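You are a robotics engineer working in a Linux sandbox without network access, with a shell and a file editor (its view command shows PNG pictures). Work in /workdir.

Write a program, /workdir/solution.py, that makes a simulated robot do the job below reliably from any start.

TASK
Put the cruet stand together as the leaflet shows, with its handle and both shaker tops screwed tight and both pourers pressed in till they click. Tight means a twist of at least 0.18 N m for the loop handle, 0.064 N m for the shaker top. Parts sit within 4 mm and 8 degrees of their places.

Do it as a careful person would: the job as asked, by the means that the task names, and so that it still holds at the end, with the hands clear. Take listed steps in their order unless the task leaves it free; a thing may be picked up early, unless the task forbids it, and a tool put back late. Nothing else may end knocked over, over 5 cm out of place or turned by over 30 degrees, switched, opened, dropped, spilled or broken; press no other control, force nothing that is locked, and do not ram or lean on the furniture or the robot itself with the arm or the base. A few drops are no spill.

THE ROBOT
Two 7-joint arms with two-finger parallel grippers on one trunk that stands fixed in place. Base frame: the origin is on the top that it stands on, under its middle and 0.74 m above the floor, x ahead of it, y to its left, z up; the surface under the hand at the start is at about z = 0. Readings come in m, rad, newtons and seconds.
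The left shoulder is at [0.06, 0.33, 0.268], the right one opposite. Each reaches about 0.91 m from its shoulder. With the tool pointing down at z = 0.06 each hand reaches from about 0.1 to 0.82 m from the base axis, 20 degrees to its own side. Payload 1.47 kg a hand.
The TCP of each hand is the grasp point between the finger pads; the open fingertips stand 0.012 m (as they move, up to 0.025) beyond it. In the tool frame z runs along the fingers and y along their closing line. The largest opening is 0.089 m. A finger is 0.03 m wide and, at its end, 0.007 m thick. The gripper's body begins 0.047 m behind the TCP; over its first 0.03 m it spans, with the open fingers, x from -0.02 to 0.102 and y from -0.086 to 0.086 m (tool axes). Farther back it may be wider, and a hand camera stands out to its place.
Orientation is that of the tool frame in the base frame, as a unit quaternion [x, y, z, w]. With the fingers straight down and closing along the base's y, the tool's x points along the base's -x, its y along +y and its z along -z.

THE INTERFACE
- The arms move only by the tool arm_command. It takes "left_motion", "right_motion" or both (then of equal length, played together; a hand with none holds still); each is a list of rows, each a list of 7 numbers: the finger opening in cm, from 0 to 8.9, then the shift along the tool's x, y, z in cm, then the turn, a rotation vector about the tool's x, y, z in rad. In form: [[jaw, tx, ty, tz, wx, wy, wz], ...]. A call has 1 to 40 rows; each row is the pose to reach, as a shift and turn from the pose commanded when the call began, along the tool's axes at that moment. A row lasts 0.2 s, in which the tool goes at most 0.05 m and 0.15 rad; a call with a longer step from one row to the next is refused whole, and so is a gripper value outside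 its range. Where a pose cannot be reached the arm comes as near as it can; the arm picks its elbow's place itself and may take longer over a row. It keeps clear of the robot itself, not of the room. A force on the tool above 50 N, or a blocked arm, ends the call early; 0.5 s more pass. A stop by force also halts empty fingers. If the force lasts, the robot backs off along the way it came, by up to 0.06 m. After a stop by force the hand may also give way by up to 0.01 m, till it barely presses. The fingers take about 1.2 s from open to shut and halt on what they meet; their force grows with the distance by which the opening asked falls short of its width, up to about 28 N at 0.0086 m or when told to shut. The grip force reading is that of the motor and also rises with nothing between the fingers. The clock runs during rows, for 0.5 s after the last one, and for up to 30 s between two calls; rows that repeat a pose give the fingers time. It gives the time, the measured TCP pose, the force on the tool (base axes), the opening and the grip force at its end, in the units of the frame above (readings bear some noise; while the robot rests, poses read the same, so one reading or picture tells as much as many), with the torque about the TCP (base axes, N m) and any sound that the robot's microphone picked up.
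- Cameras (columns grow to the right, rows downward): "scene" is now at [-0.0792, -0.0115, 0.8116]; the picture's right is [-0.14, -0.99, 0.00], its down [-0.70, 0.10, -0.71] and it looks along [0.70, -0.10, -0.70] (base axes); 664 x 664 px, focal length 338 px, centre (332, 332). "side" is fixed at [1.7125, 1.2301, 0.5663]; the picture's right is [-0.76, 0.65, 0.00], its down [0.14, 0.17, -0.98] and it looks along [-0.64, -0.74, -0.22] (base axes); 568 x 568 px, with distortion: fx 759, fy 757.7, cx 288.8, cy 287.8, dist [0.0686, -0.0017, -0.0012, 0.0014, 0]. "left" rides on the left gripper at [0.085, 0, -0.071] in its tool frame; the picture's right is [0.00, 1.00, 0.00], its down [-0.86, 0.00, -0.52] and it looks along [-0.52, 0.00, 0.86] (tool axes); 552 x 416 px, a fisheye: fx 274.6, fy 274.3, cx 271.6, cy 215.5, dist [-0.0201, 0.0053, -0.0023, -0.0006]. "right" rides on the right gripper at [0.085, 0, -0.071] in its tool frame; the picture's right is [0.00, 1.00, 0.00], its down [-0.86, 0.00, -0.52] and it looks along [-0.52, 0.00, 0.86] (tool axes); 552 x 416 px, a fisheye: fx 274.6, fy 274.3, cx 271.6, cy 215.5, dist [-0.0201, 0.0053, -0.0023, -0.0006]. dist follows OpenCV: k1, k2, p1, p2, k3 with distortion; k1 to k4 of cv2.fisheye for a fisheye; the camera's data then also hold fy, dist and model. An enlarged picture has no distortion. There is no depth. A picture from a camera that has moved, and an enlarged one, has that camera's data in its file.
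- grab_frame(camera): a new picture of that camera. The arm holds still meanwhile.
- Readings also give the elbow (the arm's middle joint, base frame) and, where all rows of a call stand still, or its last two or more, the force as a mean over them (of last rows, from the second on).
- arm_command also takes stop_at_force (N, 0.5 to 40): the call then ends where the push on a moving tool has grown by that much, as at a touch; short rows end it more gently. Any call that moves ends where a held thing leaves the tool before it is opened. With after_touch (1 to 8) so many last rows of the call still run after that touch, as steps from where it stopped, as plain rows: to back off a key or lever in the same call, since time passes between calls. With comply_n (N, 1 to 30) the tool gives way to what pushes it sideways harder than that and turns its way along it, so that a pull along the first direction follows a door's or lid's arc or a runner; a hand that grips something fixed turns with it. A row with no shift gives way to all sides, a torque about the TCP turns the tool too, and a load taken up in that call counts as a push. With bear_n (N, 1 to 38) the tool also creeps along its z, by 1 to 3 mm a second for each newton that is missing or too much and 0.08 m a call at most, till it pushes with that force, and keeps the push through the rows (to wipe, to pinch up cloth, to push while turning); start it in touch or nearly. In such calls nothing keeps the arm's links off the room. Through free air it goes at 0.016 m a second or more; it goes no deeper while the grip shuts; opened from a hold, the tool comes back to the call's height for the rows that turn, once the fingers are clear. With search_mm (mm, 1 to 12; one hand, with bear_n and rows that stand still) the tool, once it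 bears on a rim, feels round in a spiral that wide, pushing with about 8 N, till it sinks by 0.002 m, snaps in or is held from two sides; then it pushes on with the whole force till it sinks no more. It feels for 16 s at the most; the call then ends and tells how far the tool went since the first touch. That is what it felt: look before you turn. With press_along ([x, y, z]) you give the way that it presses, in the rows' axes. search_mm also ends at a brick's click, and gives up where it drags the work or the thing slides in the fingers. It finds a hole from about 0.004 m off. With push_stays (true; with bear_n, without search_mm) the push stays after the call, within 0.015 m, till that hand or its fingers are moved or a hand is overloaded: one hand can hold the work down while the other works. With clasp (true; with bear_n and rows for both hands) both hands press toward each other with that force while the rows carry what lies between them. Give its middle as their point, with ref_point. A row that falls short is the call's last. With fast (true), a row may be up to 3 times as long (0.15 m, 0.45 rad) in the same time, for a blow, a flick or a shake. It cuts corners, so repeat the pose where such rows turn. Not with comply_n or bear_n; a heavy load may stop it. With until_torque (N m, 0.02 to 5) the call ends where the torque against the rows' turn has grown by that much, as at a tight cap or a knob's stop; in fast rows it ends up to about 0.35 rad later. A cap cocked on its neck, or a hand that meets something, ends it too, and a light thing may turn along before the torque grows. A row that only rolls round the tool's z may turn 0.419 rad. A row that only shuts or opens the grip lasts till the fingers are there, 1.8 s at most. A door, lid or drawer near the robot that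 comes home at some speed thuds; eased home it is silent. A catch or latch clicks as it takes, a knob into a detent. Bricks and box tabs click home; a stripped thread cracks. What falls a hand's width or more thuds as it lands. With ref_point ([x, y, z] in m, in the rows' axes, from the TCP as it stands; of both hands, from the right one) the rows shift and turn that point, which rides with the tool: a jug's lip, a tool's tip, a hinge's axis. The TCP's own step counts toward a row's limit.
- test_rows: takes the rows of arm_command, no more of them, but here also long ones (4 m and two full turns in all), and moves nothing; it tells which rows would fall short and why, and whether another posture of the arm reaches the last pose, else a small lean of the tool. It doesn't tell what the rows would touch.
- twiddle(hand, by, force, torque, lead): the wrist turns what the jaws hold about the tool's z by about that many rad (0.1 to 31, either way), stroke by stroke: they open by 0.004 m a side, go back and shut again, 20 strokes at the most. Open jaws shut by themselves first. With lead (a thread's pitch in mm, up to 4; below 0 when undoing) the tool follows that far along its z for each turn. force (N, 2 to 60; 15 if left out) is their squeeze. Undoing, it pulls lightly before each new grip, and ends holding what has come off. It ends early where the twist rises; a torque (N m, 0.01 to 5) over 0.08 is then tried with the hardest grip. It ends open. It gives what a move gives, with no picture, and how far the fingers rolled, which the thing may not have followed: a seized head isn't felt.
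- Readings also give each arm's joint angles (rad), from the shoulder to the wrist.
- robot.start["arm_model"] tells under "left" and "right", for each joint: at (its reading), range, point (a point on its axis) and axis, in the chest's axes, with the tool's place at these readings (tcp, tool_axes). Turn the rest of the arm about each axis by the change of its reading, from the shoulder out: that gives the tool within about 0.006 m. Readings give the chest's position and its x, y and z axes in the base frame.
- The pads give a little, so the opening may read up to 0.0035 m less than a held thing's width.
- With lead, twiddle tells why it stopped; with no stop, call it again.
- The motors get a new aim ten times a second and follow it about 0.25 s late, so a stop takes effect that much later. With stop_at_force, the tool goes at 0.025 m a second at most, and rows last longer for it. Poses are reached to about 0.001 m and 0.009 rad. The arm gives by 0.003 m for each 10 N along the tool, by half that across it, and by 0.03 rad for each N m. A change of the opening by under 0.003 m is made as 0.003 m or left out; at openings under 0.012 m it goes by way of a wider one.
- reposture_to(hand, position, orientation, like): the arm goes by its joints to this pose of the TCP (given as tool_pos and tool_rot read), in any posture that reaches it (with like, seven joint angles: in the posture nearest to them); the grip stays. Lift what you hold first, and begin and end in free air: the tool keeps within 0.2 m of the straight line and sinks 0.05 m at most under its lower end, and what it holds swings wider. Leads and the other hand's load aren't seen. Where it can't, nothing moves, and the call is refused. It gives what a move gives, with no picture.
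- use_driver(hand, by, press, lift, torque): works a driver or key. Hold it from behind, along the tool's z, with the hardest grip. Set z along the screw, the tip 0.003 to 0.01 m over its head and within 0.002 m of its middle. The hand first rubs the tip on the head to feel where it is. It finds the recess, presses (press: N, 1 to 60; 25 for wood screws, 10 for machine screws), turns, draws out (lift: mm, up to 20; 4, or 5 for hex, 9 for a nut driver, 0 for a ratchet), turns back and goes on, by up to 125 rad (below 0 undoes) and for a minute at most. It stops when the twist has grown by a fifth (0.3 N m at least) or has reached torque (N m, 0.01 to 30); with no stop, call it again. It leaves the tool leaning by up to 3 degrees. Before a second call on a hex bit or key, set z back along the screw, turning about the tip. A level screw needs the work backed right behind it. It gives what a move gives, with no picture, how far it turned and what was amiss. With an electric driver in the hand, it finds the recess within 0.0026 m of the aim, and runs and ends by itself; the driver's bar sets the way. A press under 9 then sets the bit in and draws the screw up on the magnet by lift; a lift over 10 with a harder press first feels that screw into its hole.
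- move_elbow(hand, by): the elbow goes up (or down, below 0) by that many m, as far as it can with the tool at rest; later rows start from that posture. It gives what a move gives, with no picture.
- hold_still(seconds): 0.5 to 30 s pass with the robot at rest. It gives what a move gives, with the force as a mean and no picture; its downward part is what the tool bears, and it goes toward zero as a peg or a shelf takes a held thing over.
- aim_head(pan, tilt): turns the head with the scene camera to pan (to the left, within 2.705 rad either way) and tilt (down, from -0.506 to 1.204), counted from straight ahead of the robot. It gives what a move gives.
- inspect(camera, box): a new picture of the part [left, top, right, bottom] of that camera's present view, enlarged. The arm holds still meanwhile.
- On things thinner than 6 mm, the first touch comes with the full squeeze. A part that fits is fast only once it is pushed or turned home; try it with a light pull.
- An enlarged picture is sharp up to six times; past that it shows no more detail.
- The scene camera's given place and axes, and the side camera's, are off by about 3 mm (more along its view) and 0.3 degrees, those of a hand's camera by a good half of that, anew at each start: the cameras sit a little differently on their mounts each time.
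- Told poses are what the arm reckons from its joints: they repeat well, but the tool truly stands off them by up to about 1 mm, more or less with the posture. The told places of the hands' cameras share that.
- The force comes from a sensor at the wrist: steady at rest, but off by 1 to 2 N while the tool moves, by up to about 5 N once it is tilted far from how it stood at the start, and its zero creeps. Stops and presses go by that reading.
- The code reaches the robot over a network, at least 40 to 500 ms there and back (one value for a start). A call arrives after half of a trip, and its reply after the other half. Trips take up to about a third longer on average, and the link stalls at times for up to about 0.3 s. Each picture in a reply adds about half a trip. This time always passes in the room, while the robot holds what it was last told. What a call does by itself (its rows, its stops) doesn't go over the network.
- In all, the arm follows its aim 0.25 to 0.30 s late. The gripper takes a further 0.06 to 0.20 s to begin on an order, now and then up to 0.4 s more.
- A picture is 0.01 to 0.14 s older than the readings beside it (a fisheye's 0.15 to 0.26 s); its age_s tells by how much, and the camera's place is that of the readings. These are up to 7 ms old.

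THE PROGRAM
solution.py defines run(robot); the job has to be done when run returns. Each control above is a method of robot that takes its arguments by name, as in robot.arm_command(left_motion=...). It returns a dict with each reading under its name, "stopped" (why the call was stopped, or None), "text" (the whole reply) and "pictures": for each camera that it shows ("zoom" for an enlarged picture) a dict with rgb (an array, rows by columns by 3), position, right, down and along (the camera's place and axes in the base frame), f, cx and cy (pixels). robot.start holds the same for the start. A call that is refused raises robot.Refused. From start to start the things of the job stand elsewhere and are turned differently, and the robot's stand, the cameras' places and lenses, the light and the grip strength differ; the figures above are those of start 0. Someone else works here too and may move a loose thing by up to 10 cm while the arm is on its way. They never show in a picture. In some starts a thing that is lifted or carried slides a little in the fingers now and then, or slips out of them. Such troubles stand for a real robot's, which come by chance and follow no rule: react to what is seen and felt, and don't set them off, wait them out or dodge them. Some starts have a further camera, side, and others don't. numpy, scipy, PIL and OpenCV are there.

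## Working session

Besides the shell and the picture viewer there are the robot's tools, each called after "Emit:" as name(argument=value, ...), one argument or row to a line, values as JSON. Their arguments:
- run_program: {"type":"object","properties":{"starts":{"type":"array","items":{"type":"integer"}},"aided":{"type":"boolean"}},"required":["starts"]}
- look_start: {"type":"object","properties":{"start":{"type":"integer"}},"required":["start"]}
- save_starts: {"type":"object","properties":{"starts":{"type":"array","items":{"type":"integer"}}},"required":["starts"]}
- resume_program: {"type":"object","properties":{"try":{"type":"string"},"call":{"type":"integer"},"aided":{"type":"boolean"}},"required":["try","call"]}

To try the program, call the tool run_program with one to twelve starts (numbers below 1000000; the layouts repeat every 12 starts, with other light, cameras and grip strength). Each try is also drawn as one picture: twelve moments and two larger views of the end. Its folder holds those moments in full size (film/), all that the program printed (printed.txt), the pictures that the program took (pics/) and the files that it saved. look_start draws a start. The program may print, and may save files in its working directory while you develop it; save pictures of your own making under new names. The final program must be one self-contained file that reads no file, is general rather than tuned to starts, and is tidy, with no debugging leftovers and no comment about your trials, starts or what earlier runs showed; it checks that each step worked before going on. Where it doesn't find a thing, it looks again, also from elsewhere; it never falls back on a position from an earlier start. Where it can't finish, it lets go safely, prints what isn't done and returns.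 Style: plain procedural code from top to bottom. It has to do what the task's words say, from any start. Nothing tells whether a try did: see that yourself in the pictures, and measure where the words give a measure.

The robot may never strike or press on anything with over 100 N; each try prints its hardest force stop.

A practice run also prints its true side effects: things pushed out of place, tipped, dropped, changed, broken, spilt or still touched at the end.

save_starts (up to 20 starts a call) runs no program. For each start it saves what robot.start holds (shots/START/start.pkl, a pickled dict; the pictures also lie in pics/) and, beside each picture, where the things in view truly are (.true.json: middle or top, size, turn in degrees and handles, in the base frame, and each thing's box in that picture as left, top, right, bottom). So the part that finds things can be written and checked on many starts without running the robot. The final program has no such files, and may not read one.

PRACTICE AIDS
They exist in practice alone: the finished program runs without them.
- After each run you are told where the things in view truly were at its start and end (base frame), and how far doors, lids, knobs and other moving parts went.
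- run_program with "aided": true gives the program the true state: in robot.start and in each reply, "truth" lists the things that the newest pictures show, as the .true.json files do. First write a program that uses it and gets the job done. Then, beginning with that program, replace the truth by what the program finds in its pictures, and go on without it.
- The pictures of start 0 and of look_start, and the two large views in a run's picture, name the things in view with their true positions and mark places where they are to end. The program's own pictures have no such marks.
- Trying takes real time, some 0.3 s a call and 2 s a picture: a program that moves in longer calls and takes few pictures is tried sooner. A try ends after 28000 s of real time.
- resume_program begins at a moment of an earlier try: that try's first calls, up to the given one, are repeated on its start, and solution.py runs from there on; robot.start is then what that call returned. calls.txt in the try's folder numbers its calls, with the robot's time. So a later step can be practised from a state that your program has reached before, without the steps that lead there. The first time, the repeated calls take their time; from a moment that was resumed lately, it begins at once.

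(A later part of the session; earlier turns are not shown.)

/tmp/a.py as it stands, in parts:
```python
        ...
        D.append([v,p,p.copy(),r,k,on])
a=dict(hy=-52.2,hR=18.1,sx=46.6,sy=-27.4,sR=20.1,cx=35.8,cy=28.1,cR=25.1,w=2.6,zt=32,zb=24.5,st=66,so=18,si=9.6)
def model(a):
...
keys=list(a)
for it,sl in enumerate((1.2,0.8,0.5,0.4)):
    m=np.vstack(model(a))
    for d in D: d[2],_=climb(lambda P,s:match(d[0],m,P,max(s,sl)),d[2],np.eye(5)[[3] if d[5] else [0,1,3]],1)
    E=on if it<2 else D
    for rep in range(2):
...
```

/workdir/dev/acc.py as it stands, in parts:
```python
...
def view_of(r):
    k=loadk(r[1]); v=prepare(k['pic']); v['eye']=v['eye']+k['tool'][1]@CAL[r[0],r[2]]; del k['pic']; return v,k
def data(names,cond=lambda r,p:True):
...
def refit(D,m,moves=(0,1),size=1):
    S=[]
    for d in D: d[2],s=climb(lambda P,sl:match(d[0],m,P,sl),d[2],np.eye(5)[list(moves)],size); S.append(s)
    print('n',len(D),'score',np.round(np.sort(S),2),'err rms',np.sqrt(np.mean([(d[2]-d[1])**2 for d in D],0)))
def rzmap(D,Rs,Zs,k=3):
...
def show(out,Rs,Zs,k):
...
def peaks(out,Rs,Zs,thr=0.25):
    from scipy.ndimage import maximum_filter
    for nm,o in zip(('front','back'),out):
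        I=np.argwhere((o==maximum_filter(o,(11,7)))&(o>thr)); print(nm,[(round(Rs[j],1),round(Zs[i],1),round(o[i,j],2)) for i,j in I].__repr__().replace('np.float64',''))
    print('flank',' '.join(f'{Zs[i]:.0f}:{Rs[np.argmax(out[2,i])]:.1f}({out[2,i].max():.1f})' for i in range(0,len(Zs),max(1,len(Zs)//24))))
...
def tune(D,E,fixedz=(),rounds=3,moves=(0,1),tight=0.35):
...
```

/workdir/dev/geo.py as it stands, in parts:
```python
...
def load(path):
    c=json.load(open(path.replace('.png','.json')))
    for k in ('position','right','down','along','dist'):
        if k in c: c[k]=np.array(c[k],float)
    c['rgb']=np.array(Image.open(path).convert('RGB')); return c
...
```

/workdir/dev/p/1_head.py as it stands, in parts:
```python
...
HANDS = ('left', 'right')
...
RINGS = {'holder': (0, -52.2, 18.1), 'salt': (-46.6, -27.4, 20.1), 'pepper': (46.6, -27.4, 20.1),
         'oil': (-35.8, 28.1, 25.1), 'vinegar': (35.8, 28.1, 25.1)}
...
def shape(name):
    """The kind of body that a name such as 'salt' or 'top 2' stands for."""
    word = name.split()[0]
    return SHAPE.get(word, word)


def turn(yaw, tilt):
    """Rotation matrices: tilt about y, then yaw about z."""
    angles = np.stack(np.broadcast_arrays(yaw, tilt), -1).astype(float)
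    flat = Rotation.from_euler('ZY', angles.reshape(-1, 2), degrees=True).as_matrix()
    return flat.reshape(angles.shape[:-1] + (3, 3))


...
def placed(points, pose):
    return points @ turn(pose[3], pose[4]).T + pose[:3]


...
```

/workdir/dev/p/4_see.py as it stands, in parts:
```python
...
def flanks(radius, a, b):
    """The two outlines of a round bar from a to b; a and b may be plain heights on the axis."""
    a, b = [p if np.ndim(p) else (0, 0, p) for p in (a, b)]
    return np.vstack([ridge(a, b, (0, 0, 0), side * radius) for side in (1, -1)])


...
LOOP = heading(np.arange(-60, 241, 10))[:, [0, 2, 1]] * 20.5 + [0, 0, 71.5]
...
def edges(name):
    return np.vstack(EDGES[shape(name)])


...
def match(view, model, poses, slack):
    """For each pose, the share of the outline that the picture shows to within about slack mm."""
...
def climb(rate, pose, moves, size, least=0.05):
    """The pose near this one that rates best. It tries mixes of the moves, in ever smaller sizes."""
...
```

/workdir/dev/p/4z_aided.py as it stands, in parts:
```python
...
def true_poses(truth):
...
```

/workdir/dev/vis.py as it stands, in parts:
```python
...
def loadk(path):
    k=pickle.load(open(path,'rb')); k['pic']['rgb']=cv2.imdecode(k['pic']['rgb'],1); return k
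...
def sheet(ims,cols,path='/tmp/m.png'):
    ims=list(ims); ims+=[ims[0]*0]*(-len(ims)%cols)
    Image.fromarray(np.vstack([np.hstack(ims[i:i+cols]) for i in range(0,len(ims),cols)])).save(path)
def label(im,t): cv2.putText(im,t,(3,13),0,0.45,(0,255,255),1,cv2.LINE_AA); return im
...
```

View /tmp/m.png

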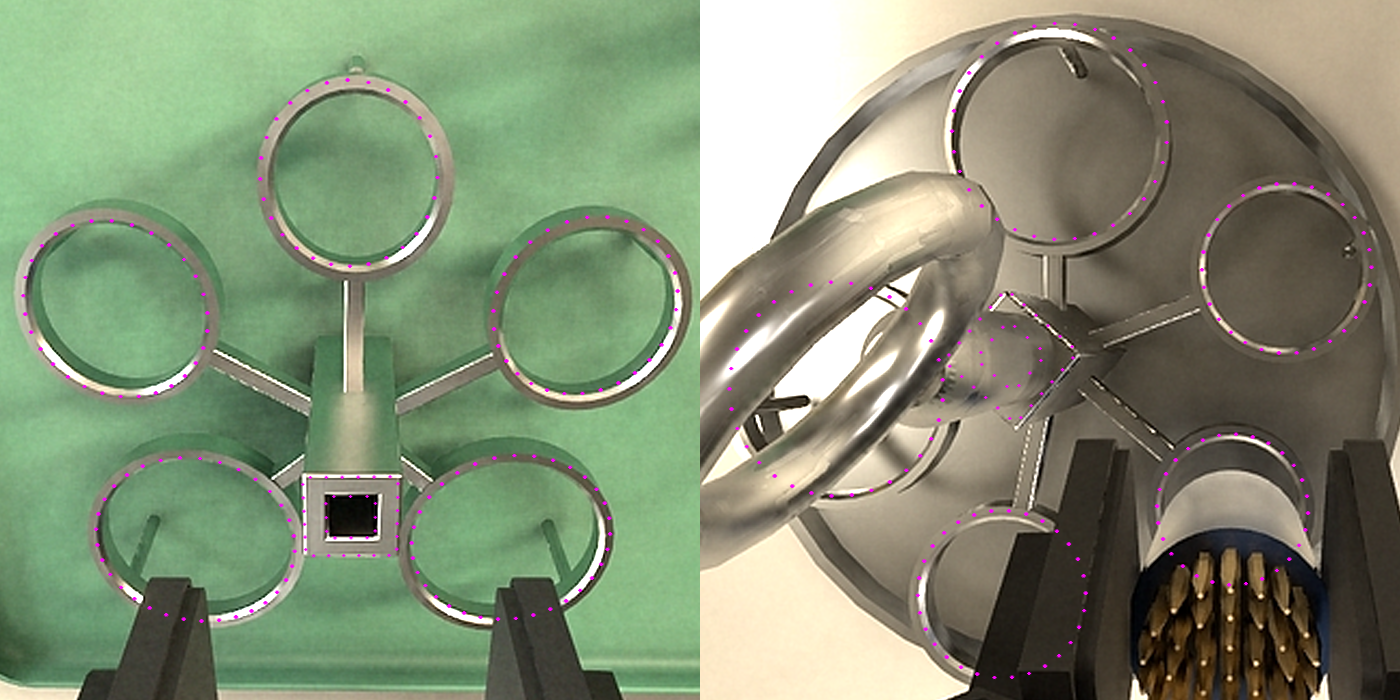

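```bash
cd /workdir; python3 - <<'E'
s=open('/tmp/a.py').read()
s=s.replace("a=dict(hy=-52.2,hR=18.1,sx=46.6,sy=-27.4,sR=20.1,cx=35.8,cy=28.1,cR=25.1,w=2.6,zt=32,zb=24.5,st=66,so=18,si=9.6)","a=dict(hy=-52.3,hR=18.1,sx=47.7,sy=-26.4,sR=20.1,cx=37.5,cy=30.7,cR=25.1,w=2.5,zt=32,zb=24,st=66.6,so=18,si=9)")
s=s.replace("(1.2,0.8,0.5,0.4)","(0.4,0.4,0.35,0.3)").replace("np.eye(5)[[3] if d[5] else [0,1,3]],1)","np.eye(5)[[3] if d[5] and it<2 else [0,1,3]],1)").replace("E=on if it<2 else D","E=D")
s+='''
for s in (2,5,7,9,11):
    r=[r for r in rows if r[0]==s][-1]; k=loadk(r[1]); T={n:p for n,p,c in true_poses(k['truth'])}
    print(s,{n:(turn(-T['carrier'][3],0)@(T[n]-T['dish'])[:3]).round(1).tolist() for n in RINGS if n in T})
'''
open('/tmp/a.py','w').write(s)
E
python3 /tmp/a.py
```

```text
55 40
{'hy': -51.34, 'hR': 18.22, 'sx': 47.34, 'sy': -26.16, 'sR': 20.22, 'cx': 36.54, 'cy': 30.1, 'cR': 25.1, 'w': 2.14, 'zt': 32.72, 'zb': 24.24, 'st': 66.36, 'so': 17.28, 'si': 9.0} 0.46455884
{'hy': -51.1, 'hR': 18.22, 'sx': 47.1, 'sy': -26.16, 'sR': 20.22, 'cx': 36.3, 'cy': 29.98, 'cR': 25.1, 'w': 2.14, 'zt': 33.08, 'zb': 24.72, 'st': 66.6, 'so': 17.16, 'si': 9.0} 0.48235133
{'hy': -51.1, 'hR': 18.22, 'sx': 47.1, 'sy': -26.16, 'sR': 20.22, 'cx': 36.1, 'cy': 29.98, 'cR': 25.1, 'w': 2.14, 'zt': 33.18, 'zb': 24.61, 'st': 66.39, 'so': 17.79, 'si': 9.0} 0.5257497
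{'hy': -51.1, 'hR': 18.22, 'sx': 47.1, 'sy': -26.16, 'sR': 20.22, 'cx': 36.1, 'cy': 29.98, 'cR': 25.1, 'w': 2.14, 'zt': 33.18, 'zb': 24.61, 'st': 66.39, 'so': 17.79, 'si': 9.0} 0.52632564
0 [np.float32(0.61), np.float32(0.51)]
1 [np.float32(0.76), np.float32(0.24)]
2 [np.float32(0.54), np.float32(0.48)]
3 [np.float32(0.62), np.float32(0.58)]
4 [np.float32(0.5), np.float32(0.49)]
5 [np.float32(0.52), np.float32(0.51)]
[[ 0.38  0.69 -0.56 -0.19 -8.12  1.    0.25 -0.19  0.62  0.56  0.56  0.19  1.19  1.44  1.56]
 [ 0.06  0.31 -0.19  0.31  1.88 -0.56  0.75 -0.19 -0.25 -0.44 -0.31  1.   -0.38 -0.44  0.  ]
 [-0.56 -0.25 -0.12 -0.19  6.81  0.   -0.25 -0.25 -0.31 -0.19 -0.19  0.25 -0.06  0.38  0.44]]
2 {'holder': [-0.2, -53.2, 6.0], 'salt': [-45.8, -26.6, 6.0], 'pepper': [47.9, -24.6, 6.0], 'oil': [-34.9, 28.0, 6.0], 'vinegar': [-96.1, -157.7, 4.0]}
5 {'holder': [0.4, -52.8, 6.0], 'salt': [-46.3, -25.8, 6.0], 'pepper': [48.5, -28.0, 6.0], 'oil': [-36.0, 27.9, 6.0], 'vinegar': [36.6, 28.9, 6.0]}
7 {'holder': [0.8, -51.3, 6.0], 'salt': [-48.4, -26.6, 6.0], 'pepper': [47.0, -25.0, 6.0], 'oil': [-37.6, 28.9, 6.0], 'vinegar': [37.6, 30.2, 6.0]}
9 {'holder': [0.5, -51.1, 6.0], 'salt': [-46.7, -25.0, 6.0], 'pepper': [46.9, -24.8, 6.0], 'oil': [-35.0, 29.4, 6.0], 'vinegar': [35.4, 29.2, 6.0]}
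11 {'holder': [-1.7, -52.4, 6.0], 'salt': [-47.8, -27.1, 6.0], 'pepper': [47.3, -26.9, 6.0], 'oil': [-36.5, 29.5, 6.0], 'vinegar': [36.0, 30.2, 6.0]}
```

View /tmp/m.png

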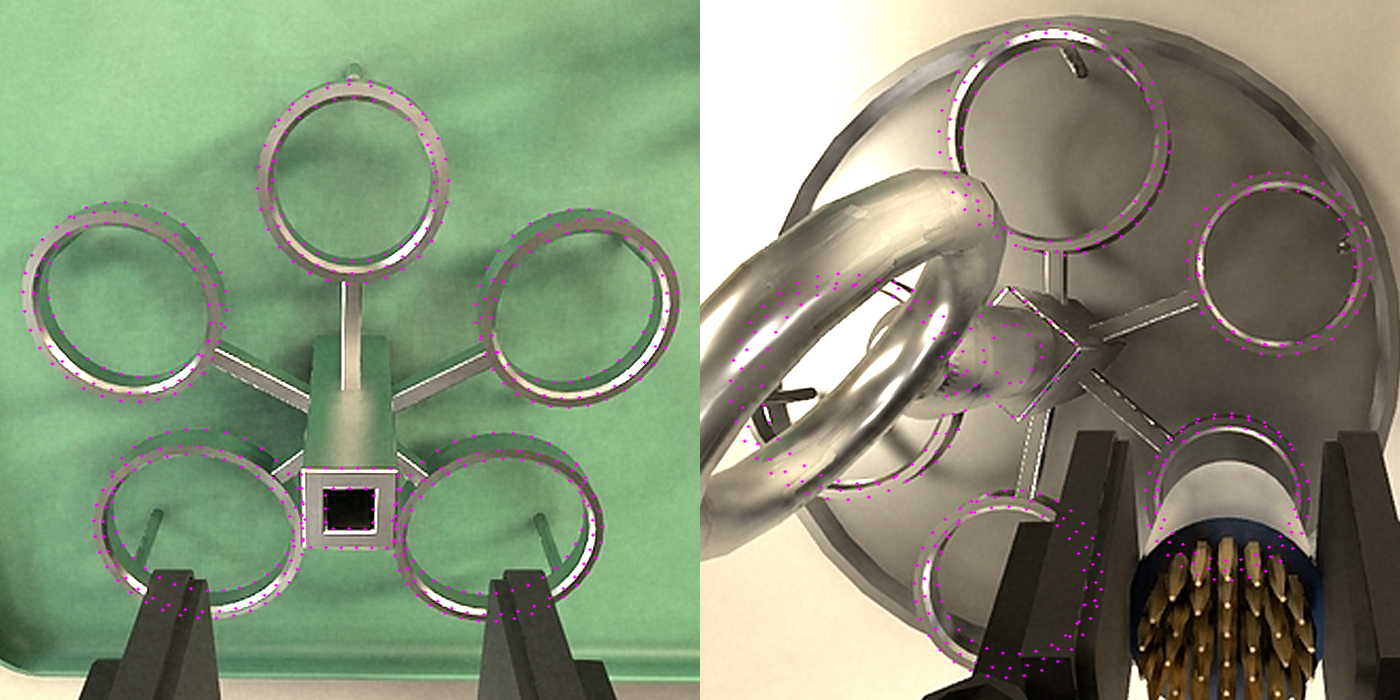

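```bash
cd /workdir; cat > /tmp/b.py <<'E'
exec(open('/workdir/dev/acc.py').read())
D=[]
for r in rows:
    if r[3] in(('dish','carrier'),('dish','carrier','handle')) and r[4] in(None,'handle','holder'):
        v,k=view_of(r); p=[t for t in true_poses(k['truth']) if t[0]=='carrier'][0][1]
        p,_=climb(lambda P,sl:match(v,edges('dish'),P-[0,0,6,0,0],sl),p,np.eye(5)[:2],1)
        D.append([v,p,p.copy(),r,k])
ims=[]
for (x,y,R) in ((0,-52,18),(47.6,-26.4,20),(36.8,30.3,25)):
    Rs=np.arange(-5,3.01,0.2)+R; Zs=np.arange(20,38.01,0.25)
    res=[]
    for rr in (-1,-0.5,0,0.5,1):
      for tt in ((0,) if x==0 else (-0.7,0,0.7)):
        u=np.array([x,y])/np.hypot(x,y); c=np.array([x,y])+rr*u+tt*np.array([-u[1],u[0]])
        E=[[d[0],None,np.array([*placed(np.array([sg*c[0],c[1],0]),d[2]),0,0])] for d in D[::1 if x==0 else 2] for sg in ((1,) if x==0 else (1,-1))]
        o=rzmap(E,Rs[::2],Zs[::2]); res.append((float((np.maximum(o[:2],0)**3).sum()),c.round(2).tolist()))
    res.sort(reverse=True); print(res[:4]); c=res[0][1]
    E=[[d[0],None,np.array([*placed(np.array([sg*c[0],c[1],0]),d[2]),0,0])] for d in D for sg in ((1,) if x==0 else (1,-1))]
    o=rzmap(E,Rs,Zs); peaks(o,Rs,Zs,0.2); ims+=show(o,Rs,Zs,6)[:2]
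sheet(ims,6)
E
time python3 /tmp/b.py | grep -v flank
```

```text
[(66.95162271332106, [0.0, -51.5]), (66.69213082390107, [0.0, -51.0]), (62.30334246449061, [0.0, -52.0]), (56.4868728812052, [0.0, -52.5])]
front [((14.6), (21.5), (0.52)), ((17.2), (21.8), (0.46)), ((17.4), (29.8), (0.45)), ((15.0), (31.2), (0.62))]
back [((16.0), (24.5), (0.38)), ((17.8), (29.0), (0.46)), ((18.0), (34.2), (0.34)), ((15.4), (35.0), (0.54))]
[(67.48198332777184, [47.16, -26.16]), (66.28309186269391, [47.6, -26.4]), (64.42390896188172, [47.94, -25.79]), (64.37825852151309, [47.5, -25.55])]
front [((19.6), (23.8), (0.45)), ((17.4), (32.8), (0.54)), ((20.0), (33.0), (0.48)), ((20.0), (38.0), (0.41))]
back [((17.8), (25.2), (0.54)), ((20.2), (33.2), (0.35)), ((17.2), (35.0), (0.66))]
[(48.12231539905844, [36.41, 29.98]), (47.27140236073146, [36.03, 29.66]), (47.00352118263967, [36.8, 30.3]), (46.19956280050923, [35.97, 30.52])]
front [((24.2), (23.0), (0.47)), ((22.2), (27.0), (0.41)), ((22.4), (32.2), (0.46)), ((25.0), (33.0), (0.5))]
back [((22.8), (25.5), (0.42)), ((21.8), (34.0), (0.52))]
real	0m42.914s
user	0m42.936s
sys	0m0.292s
```

View /tmp/m.png

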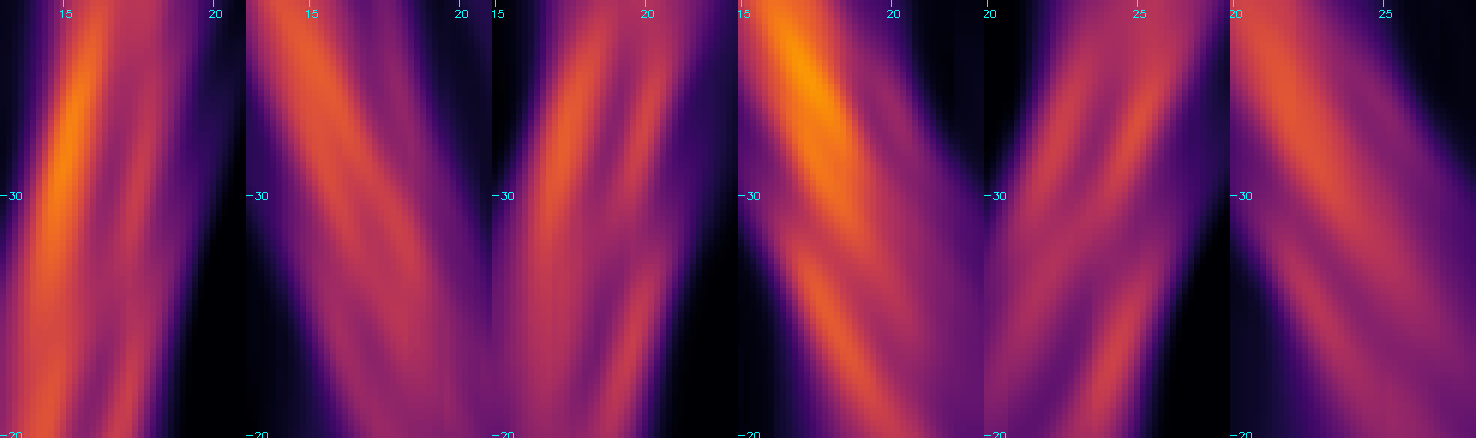

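```bash
cd /workdir; cat > /tmp/b.py <<'E'
exec(open('/workdir/dev/acc.py').read())
D=data(('handle',),lambda r,p:p[2]<25)
m=np.vstack([flanks(4, a, b) for a, b in zip(LOOP, LOOP[1:])])
refit(D,m,(0,1,3),0.5)
for d in D:
    lat=np.cross([0,0,1],d[1][:3]-d[0]['eye']); lat/=np.linalg.norm(lat); d[2][:3]=d[1][:3]+lat*((d[2]-d[1])[:3]@lat)
Rs=np.arange(2,16.01,0.25); Zs=np.arange(-4,56,0.5)
o=rzmap(D,Rs,Zs); peaks(o,Rs,Zs)
tune(D,[['r',12.5,0,0],['r',12.5,16,90],['r',9,16,90],['f',8,17,46],['f',12.5,1,15]],fixedz=(0,))
D=data(('pourer',),lambda r,p:p[2]<25)
for d in D: d[1]=d[4]['things'][d[3][3][0]].copy(); d[2]=d[1].copy()
D=[d for d in D if d[1][4]>87]
tune(D,[['f',7,0,11],['f',12,12,24],['f',3.5,29,37],['f',3,37,45],['f',2.5,45,54],['r',7,0,-90,0],['r',7,0,0],['r',12,12,0],['r',12,12,-90,0],['r',12,24,0],['r',12,24,70,0],['r',2.2,54,90],['r',4,27,0]],fixedz=(5,6),moves=(0,1,3))
for s in (6,10,11):
    t=pickle.load(open(f'shots/{s}/start.pkl','rb'))
    print(s,[x for x in json.load(open(glob.glob(f'shots/{s}/pics/*scene.true.json')[0])) if 'leaf' in x['name']] if glob.glob(f'shots/{s}/pics/*scene.true.json') else os.listdir(f'shots/{s}'))
E
python3 /tmp/b.py; grep -h -B1 'leant' runs/026_start*/printed.txt | cut -c1-250 | head -30
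```

```text
n 11 score [0.41 0.45 0.46 0.47 0.55 0.56 0.57 0.57 0.59 0.62 0.66] err rms [0.72 1.08 0.   0.67 0.  ]
front [((12.8), (-1.0), (0.41)), ((3.2), (3.0), (0.28)), ((5.0), (3.0), (0.27)), ((5.0), (8.0), (0.3)), ((12.5), (14.5), (0.43)), ((8.5), (17.5), (0.56)), ((2.8), (26.5), (0.3)), ((2.8), (39.0), (0.26))]
back []
flank -4:12.8(0.4) -2:13.0(0.4) 1:13.0(0.4) 4:12.0(0.4) 6:12.2(0.6) 8:8.8(0.6) 11:8.0(0.7) 14:8.2(0.8) 16:8.2(0.8) 18:8.2(0.8) 21:8.2(0.7) 24:8.2(0.6) 26:8.0(0.4) 28:8.0(0.4) 31:8.0(0.4) 34:8.0(0.4) 36:8.0(0.4) 38:8.0(0.5) 41:8.0(0.5) 44:8.0(0.5) 46:7.8(0.5) 48:4.2(0.4) 51:4.5(0.5) 54:3.0(0.4)
n 11 score [0.49 0.49 0.5  0.5  0.51 0.52 0.54 0.54 0.56 0.58 0.58] err rms [0.81 0.63 0.   0.67 0.  ]
n 11 score [0.52 0.52 0.53 0.55 0.56 0.56 0.57 0.57 0.59 0.6  0.61] err rms [0.82 0.66 0.   0.67 0.  ]
n 11 score [0.52 0.52 0.53 0.55 0.56 0.56 0.57 0.57 0.59 0.6  0.61] err rms [0.82 0.66 0.   0.67 0.  ]
   ['r', 12.5, 0.0, 0.0] 0.74
   ['r', 12.7, 16.8, 90.0] 0.42
   ['r', 9.4, 16.9, 90.0] 0.58
   ['f', 7.9, 17.0, 46.0] 0.74
   ['f', 12.5, 1.0, 15.0] 0.58
  along/lateral mean [-0.3   0.01] std [0.62 0.79]
n 14 score [0.09 0.14 0.31 0.33 0.38 0.38 0.4  0.42 0.43 0.44 0.47 0.51 0.52 0.54] err rms [1.27 0.95 0.   0.99 0.  ]
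n 14 score [0.11 0.38 0.43 0.46 0.48 0.51 0.52 0.54 0.56 0.58 0.68 0.68 0.69 0.69] err rms [1.41 0.9  0.   0.82 0.  ]
n 14 score [0.42 0.44 0.49 0.53 0.55 0.55 0.57 0.61 0.61 0.61 0.69 0.7  0.72 0.73] err rms [1.4  1.1  0.   0.74 0.  ]
   ['f', 6.6, 0.0, 11.0] 0.57
   ['f', 11.8, 12.0, 24.0] 0.73
   ['f', 3.1, 29.0, 37.0] 0.57
   ['f', 2.6, 37.0, 45.0] 0.68
   ['f', 2.1, 45.0, 54.0] 0.85
   ['r', 8.2, 0.0, -90.0, 0.0] 0.0
   ['r', 5.8, 0.0, 0.0] 0.55
   ['r', 11.6, 12.0, 0.0] 0.68
   ['r', 13.2, 12.0, -90.0, 0.0] 0.0
   ['r', 11.8, 23.2, 0.0] 0.47
   ['r', 11.9, 23.3, 70.0, 0.0] 0.29
   ['r', 1.1, 54.6, 90.0] 0.31
   ['r', 3.2, 26.0, 0.0] 0.41
  along/lateral mean [0.33 0.7 ] std [0.69 1.44]
   take pepper [646.0, -503.0, 68.0, -210.0, -20.0] 16.5 44
275 travel<take r [645.1, -502.2, 126.8, 149.9, -20.1] F[1.3, 0.4, 0.7] T0.04 w43.6 g0 the right upper arm leant on something, up to 18 N
276 travel<take r [646.8, -503.6, 128.7, 150.3, -20.2] F[1.3, 0.4, 0.4] T0.03 w43.6 g0 the right upper arm leant on something, up to 20 N
   LOOK pepper [646.0, -503.0, 4.0, 80.0, 0.0]
277 take<fill_ring r [646.7, -503.6, 104.3, 150.3, -20.0] F[1.0, 0.6, 0.7] T0.03 w43.6 g0 the right upper arm leant on something, up to 23 N
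278 take<fill_ring r [645.7, -502.9, 101.4, 149.7, -20.0] F[1.0, 0.5, 0.8] T0.04 w43.6 g0 the right upper arm leant on something, up to 20 N
280 take<fill_ring r [646.7, -503.0, 68.3, 149.8, -19.8] F[1.0, 0.4, 0.7] T0.03 w43.6 g0 the right upper arm leant on something, up to 28 N
282 set_jaws<take r [646.6, -502.5, 68.9, 149.9, -20.1] F[0.3, 0.8, 1.6] T0.03 w32.0 g28 the right upper arm leant on something, up to 30 N
   NO GOOD PATH [ 646. -503.   68. -210.  -20.] [451. -52. 126.  -0. -20.] [-0.244  1.011 -0.143  0.942  0.185  1.543  0.147]
284 travel<fill_ring r [644.8, -501.9, 203.6, 149.8, -19.8] F[1.1, 0.6, -0.7] T0.04 w32.0 g28 the right upper arm leant on something, up to 66 N hardest press of base, trunk or arm so far: 65 N
--
408 fit_top<run l [542.8, 45.1, 91.9, -130.1, -29.8] F[-3.9, 1.7, 14.4] T-0.08 w31.4 g28
411 fit_top<run l [543.2, 43.8, 90.9, 159.8, -29.9] F[-1.6, -0.3, 11.0] T0.01 w31.4 g28 the left upper arm leant on something, up to 7 N
412 fit_top<run l [542.3, 44.2, 91.3, 159.8, -30.1] F[1.3, -2.7, -1.4] T0.02 w31.4 g28 the left upper arm leant on something, up to 5 N
414 set_jaws<fit_top l [542.2, 45.4, 91.5, 159.8, -30.1] F[0.6, -0.3, -0.1] T0.01 w40.3 g0 the left upper arm leant on something, up to 6 N
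--
877 travel<fit_pourer l [499.6, 294.3, 153.7, 83.0, 44.8] F[1.0, -1.3, -0.1] T-0.12 w23.7 g28
882 travel<fit_pourer l [562.7, 25.4, 170.4, -150.0, -44.9] F[1.6, -1.1, -0.2] T-0.18 w23.7 g28 the left upper arm leant on something, up to 16 N
883 travel<fit_pourer l [563.3, 25.5, 168.8, -150.0, -45.0] F[1.3, -1.0, 0.2] T-0.15 w23.7 g28 the left upper arm leant on something, up to 14 N
--
   LOOK oil [548.0, 17.0, 6.0, 82.0, 0.0]
885 seat<fit_pourer l [563.7, 26.1, 155.1, -150.0, -45.1] F[1.5, -1.3, 0.4] T-0.19 w23.7 g28 the left upper arm leant on something, up to 17 N
887 seat<fit_pourer l [562.6, 25.3, 144.1, -150.0, -45.1] F[1.0, -1.5, 1.2] T-0.14 w23.7 g28 the left upper arm leant on something, up to 15 N stopped in row 6 (left hand): the force on the tool changed by as much as was asked; the commanded pose now
--
   press [548.  17. 155. 150.   0.] 12.61735123481428
895 travel<fit_pourer l [547.3, 17.6, 209.4, 149.9, -0.1] F[0.1, -0.5, -0.2] T0.01 w11.5 g0 the left upper arm leant on something, up to 14 N
--
720 travel<take l [433.4, 251.5, 213.0, 153.6, 23.2] F[-0.1, -0.1, -0.6] T0.01 w33.9 g0
724 travel<take l [412.2, 446.8, 212.4, -80.6, 45.0] F[0.8, 0.7, 1.3] T0.09 w33.9 g0 the left upper arm leant on something, up to 13 N
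--Traceback (most recent call last):
  File "/tmp/b.py", line 16, in <module>
    print(s,[x for x in json.load(open(glob.glob(f'shots/{s}/pics/*scene.true.json')[0])) if 'leaf' in x['name']] if glob.glob(f'shots/{s}/pics/*scene.true.json') else os.listdir(f'shots/{s}'))
                                                                                                       ~^^^^^^^^
TypeError: string indices must be integers, not 'str'
```

View /workdir/runs/026_start10/film.png

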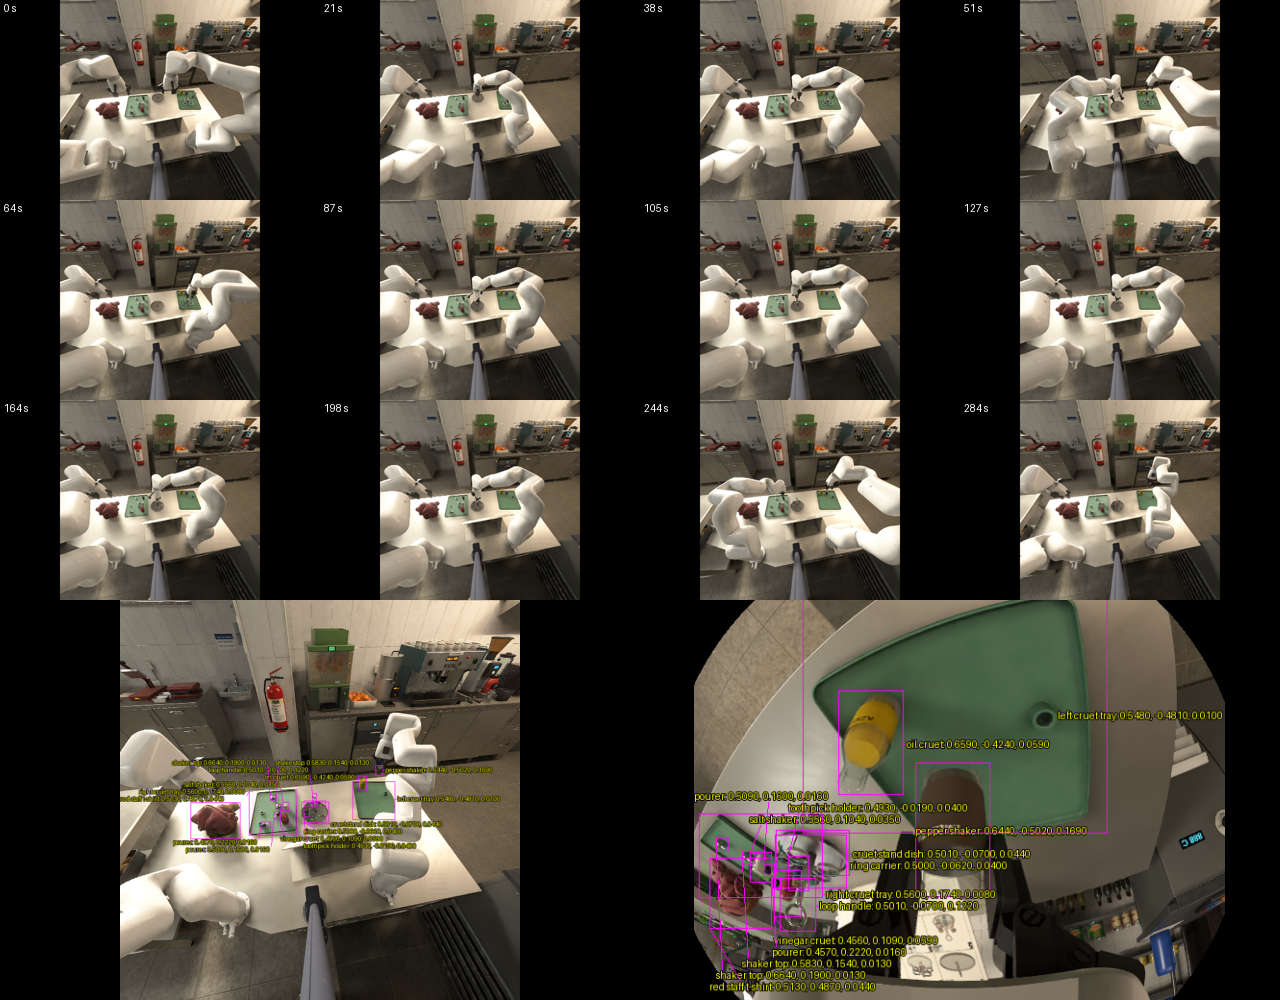

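```bash
cd /workdir; cat > /tmp/b.py <<'E'
exec(open('/workdir/dev/vis.py').read())
for s in range(12):
    t=json.load(open(glob.glob(f'shots/{s}/pics/*scene.true.json')[0]))
    L=[v for v in t.values() if isinstance(v,list)][0] if isinstance(t,dict) else t
    print(s,[(x['name'][:14],x.get('centre') or x.get('middle') or x.get('top'),x['size'],x.get('yaw'),x.get('tilt'),x.get('foot_top_z')) for x in L if 'leaf' in x['name'] or 'shirt' in x['name']])
print({x['name'] for x in L})
st=pickle.load(open('shots/11/start.pkl','rb'))
for h in HANDS: print({k:np.round(v,3).tolist() for k,v in st['arm_model'][h].items()})
E
python3 /tmp/b.py; grep -c leant runs/026_start*/printed.txt; grep -h -B6 -A3 '^724 travel<take l .412' runs/026_start*/printed.txt | cut -c1-200
```

```text
runs/026_start0/printed.txt:0
runs/026_start1/printed.txt:0
runs/026_start10/printed.txt:7
runs/026_start11/printed.txt:8
runs/026_start2/printed.txt:0
runs/026_start3/printed.txt:0
runs/026_start4/printed.txt:0
runs/026_start5/printed.txt:0
runs/026_start6/printed.txt:0
runs/026_start7/printed.txt:2
runs/026_start8/printed.txt:0
runs/026_start9/printed.txt:0
713 release<fill_ring l [455.9, 43.7, 188.7, 20.1, -0.0] F[-0.1, 0.3, -0.1] T0.0 w33.9 g0
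   LOOK vinegar [456.0, 44.0, 6.0, -70.0, 0.0]
   present [(8, 0)]
   take pourer 1 [412.0, 447.0, 33.0, 280.0, 45.0] 21.0 34
716 travel<take l [456.4, 44.2, 213.3, 20.0, -0.0] F[-0.2, 0.0, 0.4] T0.0 w33.9 g0
720 travel<take l [433.4, 251.5, 213.0, 153.6, 23.2] F[-0.1, -0.1, -0.6] T0.01 w33.9 g0
724 travel<take l [412.2, 446.8, 212.4, -80.6, 45.0] F[0.8, 0.7, 1.3] T0.09 w33.9 g0 the left upper arm leant on something, up to 13 N
726 travel<take l [411.6, 447.4, 92.4, -80.7, 45.0] F[0.8, 1.1, 1.5] T0.11 w33.9 g0
   LOOK pourer 1 [404.3, 477.6, 16.0, 280.0, 90.0]
728 take<fit_pourer l [409.5, 446.4, 67.4, -80.1, 44.9] F[0.8, 1.0, 1.9] T0.1 w33.9 g0Traceback (most recent call last):
  File "/tmp/b.py", line 5, in <module>
    print(s,[(x['name'][:14],x.get('centre') or x.get('middle') or x.get('top'),x['size'],x.get('yaw'),x.get('tilt'),x.get('foot_top_z')) for x in L if 'leaf' in x['name'] or 'shirt' in x['name']])
                                                                                ~^^^^^^^^
KeyError: 'size'
```

```bash
cd /workdir; cat > /tmp/b.py <<'E'
exec(open('/workdir/dev/vis.py').read())
for s in range(12):
    t=json.load(open(glob.glob(f'shots/{s}/pics/*scene.true.json')[0]))
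    L=[v for v in t.values() if isinstance(v,list)][0] if isinstance(t,dict) else t
    print(s,[[v for k,v in x.items() if k!='name'] for x in L if 'leaf' in x['name'] or 'shirt' in x['name']])
print({x['name'] for x in L})
st=pickle.load(open('shots/11/start.pkl','rb'))
for h in HANDS: print({k:np.round(v,3).tolist() for k,v in st['arm_model'][h].items()})
E
python3 /tmp/b.py
```

```text
0 [[[0.222, -0.08, 0.133], [0.42, 0.193, 0.265], 88.0, 0, [0.0, 0.265], [223, 437, 474, 546]], [[0.513, 0.487, 0.044], [[0.442, 0.396, 0.003], [0.66, 0.422, 0.007], [0.614, 0.571, 0.002], [0.437, 0.55, 0.061]], 0.144, [[0.521, 0.392, 0.005], [0.494, 0.497, 0.002], [0.642, 0.406, 0.012], [0.453, 0.417, 0.001]], 0.12, [0.545, 0.597, 0.005], [58, 364, 165, 443]]]
1 [[[0.169, 0.005, 0.133], [0.42, 0.193, 0.265], 89.0, 0, [0.0, 0.265], [243, 385, 477, 491]]]
2 [[[0.223, -0.061, 0.133], [0.42, 0.193, 0.265], 90.0, 0, [0.0, 0.265], [235, 381, 424, 465]], [[0.513, 0.487, 0.044], [[0.442, 0.396, 0.003], [0.66, 0.422, 0.007], [0.614, 0.571, 0.002], [0.437, 0.55, 0.061]], 0.144, [[0.521, 0.392, 0.005], [0.494, 0.497, 0.002], [0.642, 0.406, 0.012], [0.453, 0.417, 0.001]], 0.12, [0.545, 0.597, 0.005], [113, 330, 196, 390]]]
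3 [[[0.227, -0.126, 0.133], [0.42, 0.193, 0.265], 88.0, 0, [0.0, 0.265], [275, 360, 454, 430]]]
4 [[[0.219, -0.264, 0.133], [0.42, 0.193, 0.265], 91.0, 0, [0.0, 0.265], [333, 381, 516, 456]]]
5 [[[0.223, -0.038, 0.133], [0.42, 0.193, 0.265], 86.0, 0, [0.0, 0.265], [177, 466, 439, 586]], [[0.513, 0.487, 0.044], [[0.442, 0.396, 0.003], [0.66, 0.422, 0.007], [0.614, 0.571, 0.002], [0.437, 0.55, 0.061]], 0.144, [[0.521, 0.392, 0.005], [0.494, 0.497, 0.002], [0.642, 0.406, 0.012], [0.453, 0.417, 0.001]], 0.12, [0.545, 0.597, 0.005], [28, 400, 139, 483]]]
6 [[[0.169, 0.002, 0.133], [0.42, 0.193, 0.265], 87.0, 0, [0.0, 0.265], [204, 427, 464, 526]]]
7 [[[0.176, -0.006, 0.133], [0.42, 0.193, 0.265], 93.0, 0, [0.0, 0.265], [264, 358, 459, 435]]]
8 [[[0.223, -0.028, 0.133], [0.42, 0.193, 0.265], 100.0, 0, [0.0, 0.265], [208, 440, 446, 575]], [[0.513, 0.487, 0.044], [[0.442, 0.396, 0.003], [0.66, 0.422, 0.007], [0.614, 0.571, 0.002], [0.437, 0.55, 0.061]], 0.144, [[0.521, 0.392, 0.005], [0.494, 0.497, 0.002], [0.642, 0.406, 0.012], [0.453, 0.417, 0.001]], 0.12, [0.545, 0.597, 0.005], [83, 372, 177, 443]]]
9 [[[0.231, -0.037, 0.133], [0.42, 0.193, 0.265], 98.0, 0, [0.0, 0.265], [218, 356, 442, 470]], [[0.513, 0.487, 0.044], [[0.442, 0.396, 0.003], [0.66, 0.422, 0.007], [0.614, 0.571, 0.002], [0.437, 0.55, 0.061]], 0.144, [[0.521, 0.392, 0.005], [0.494, 0.497, 0.002], [0.642, 0.406, 0.012], [0.453, 0.417, 0.001]], 0.12, [0.545, 0.597, 0.005], [84, 299, 180, 369]]]
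10 [[[0.232, -0.117, 0.133], [0.42, 0.193, 0.265], 92.0, 0, [0.0, 0.265], [267, 380, 449, 469]], [[0.513, 0.487, 0.044], [[0.442, 0.396, 0.003], [0.66, 0.422, 0.007], [0.614, 0.571, 0.002], [0.437, 0.55, 0.061]], 0.144, [[0.521, 0.392, 0.005], [0.494, 0.497, 0.002], [0.642, 0.406, 0.012], [0.453, 0.417, 0.001]], 0.12, [0.545, 0.597, 0.005], [117, 336, 199, 396]]]
11 [[[0.164, 0.015, 0.133], [0.42, 0.193, 0.265], 88.0, 0, [0.0, 0.265], [200, 422, 454, 516]]]
{'cruet leaflet', 'toothpick holder', 'right cruet tray', 'cruet stand dish', 'salt shaker', 'pepper shaker', 'vinegar cruet', 'oil cruet', 'pourer', 'loop handle', 'ring carrier', 'shaker top'}Traceback (most recent call last):
  File "/tmp/b.py", line 8, in <module>
    for h in HANDS: print({k:np.round(v,3).tolist() for k,v in st['arm_model'][h].items()})
                             ~~~~~~~~^^^^^
    return _wrapfunc(a, 'round', decimals=decimals, out=out)
    return _wrapit(obj, method, *args, **kwds)
    result = getattr(arr, method)(*args, **kwds)
numpy._core._exceptions._UFuncOutputCastingError: Cannot cast ufunc 'multiply' output from dtype('float64') to dtype('bool') with casting rule 'same_kind'
```

View /workdir/start0/pics/000_side.png

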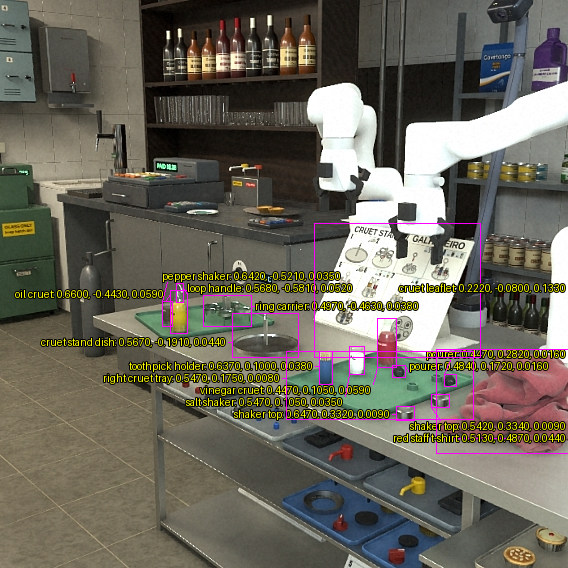

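View /workdir/start0/pics/000_scene.png

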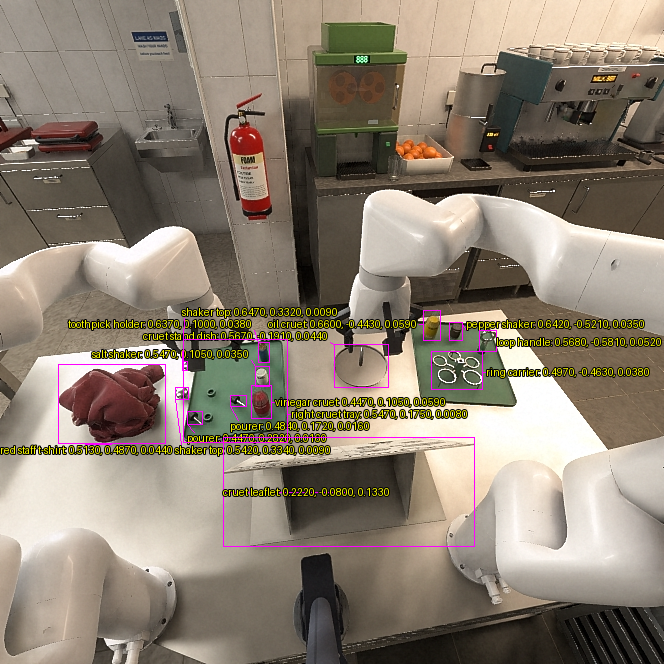

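```bash
cd /workdir; cat > /tmp/a.py <<'E'
exec(open('/workdir/dev/vis.py').read())
ims=[]
for s in (4,11,8):
    for n in range(1,9):
        k=loadk(f'runs/026_start{s}/k{n:03d}.pkl'); ims.append(label(cv2.resize(k['pic']['rgb'],(400,400),interpolation=cv2.INTER_AREA),f'{s} {n} f{k["pic"]["f"]:.0f} {k["pic"]["rgb"].shape[:2]}'))
sheet(ims[:16],4)
E
python3 /tmp/a.py
```

```text
(no output)
```

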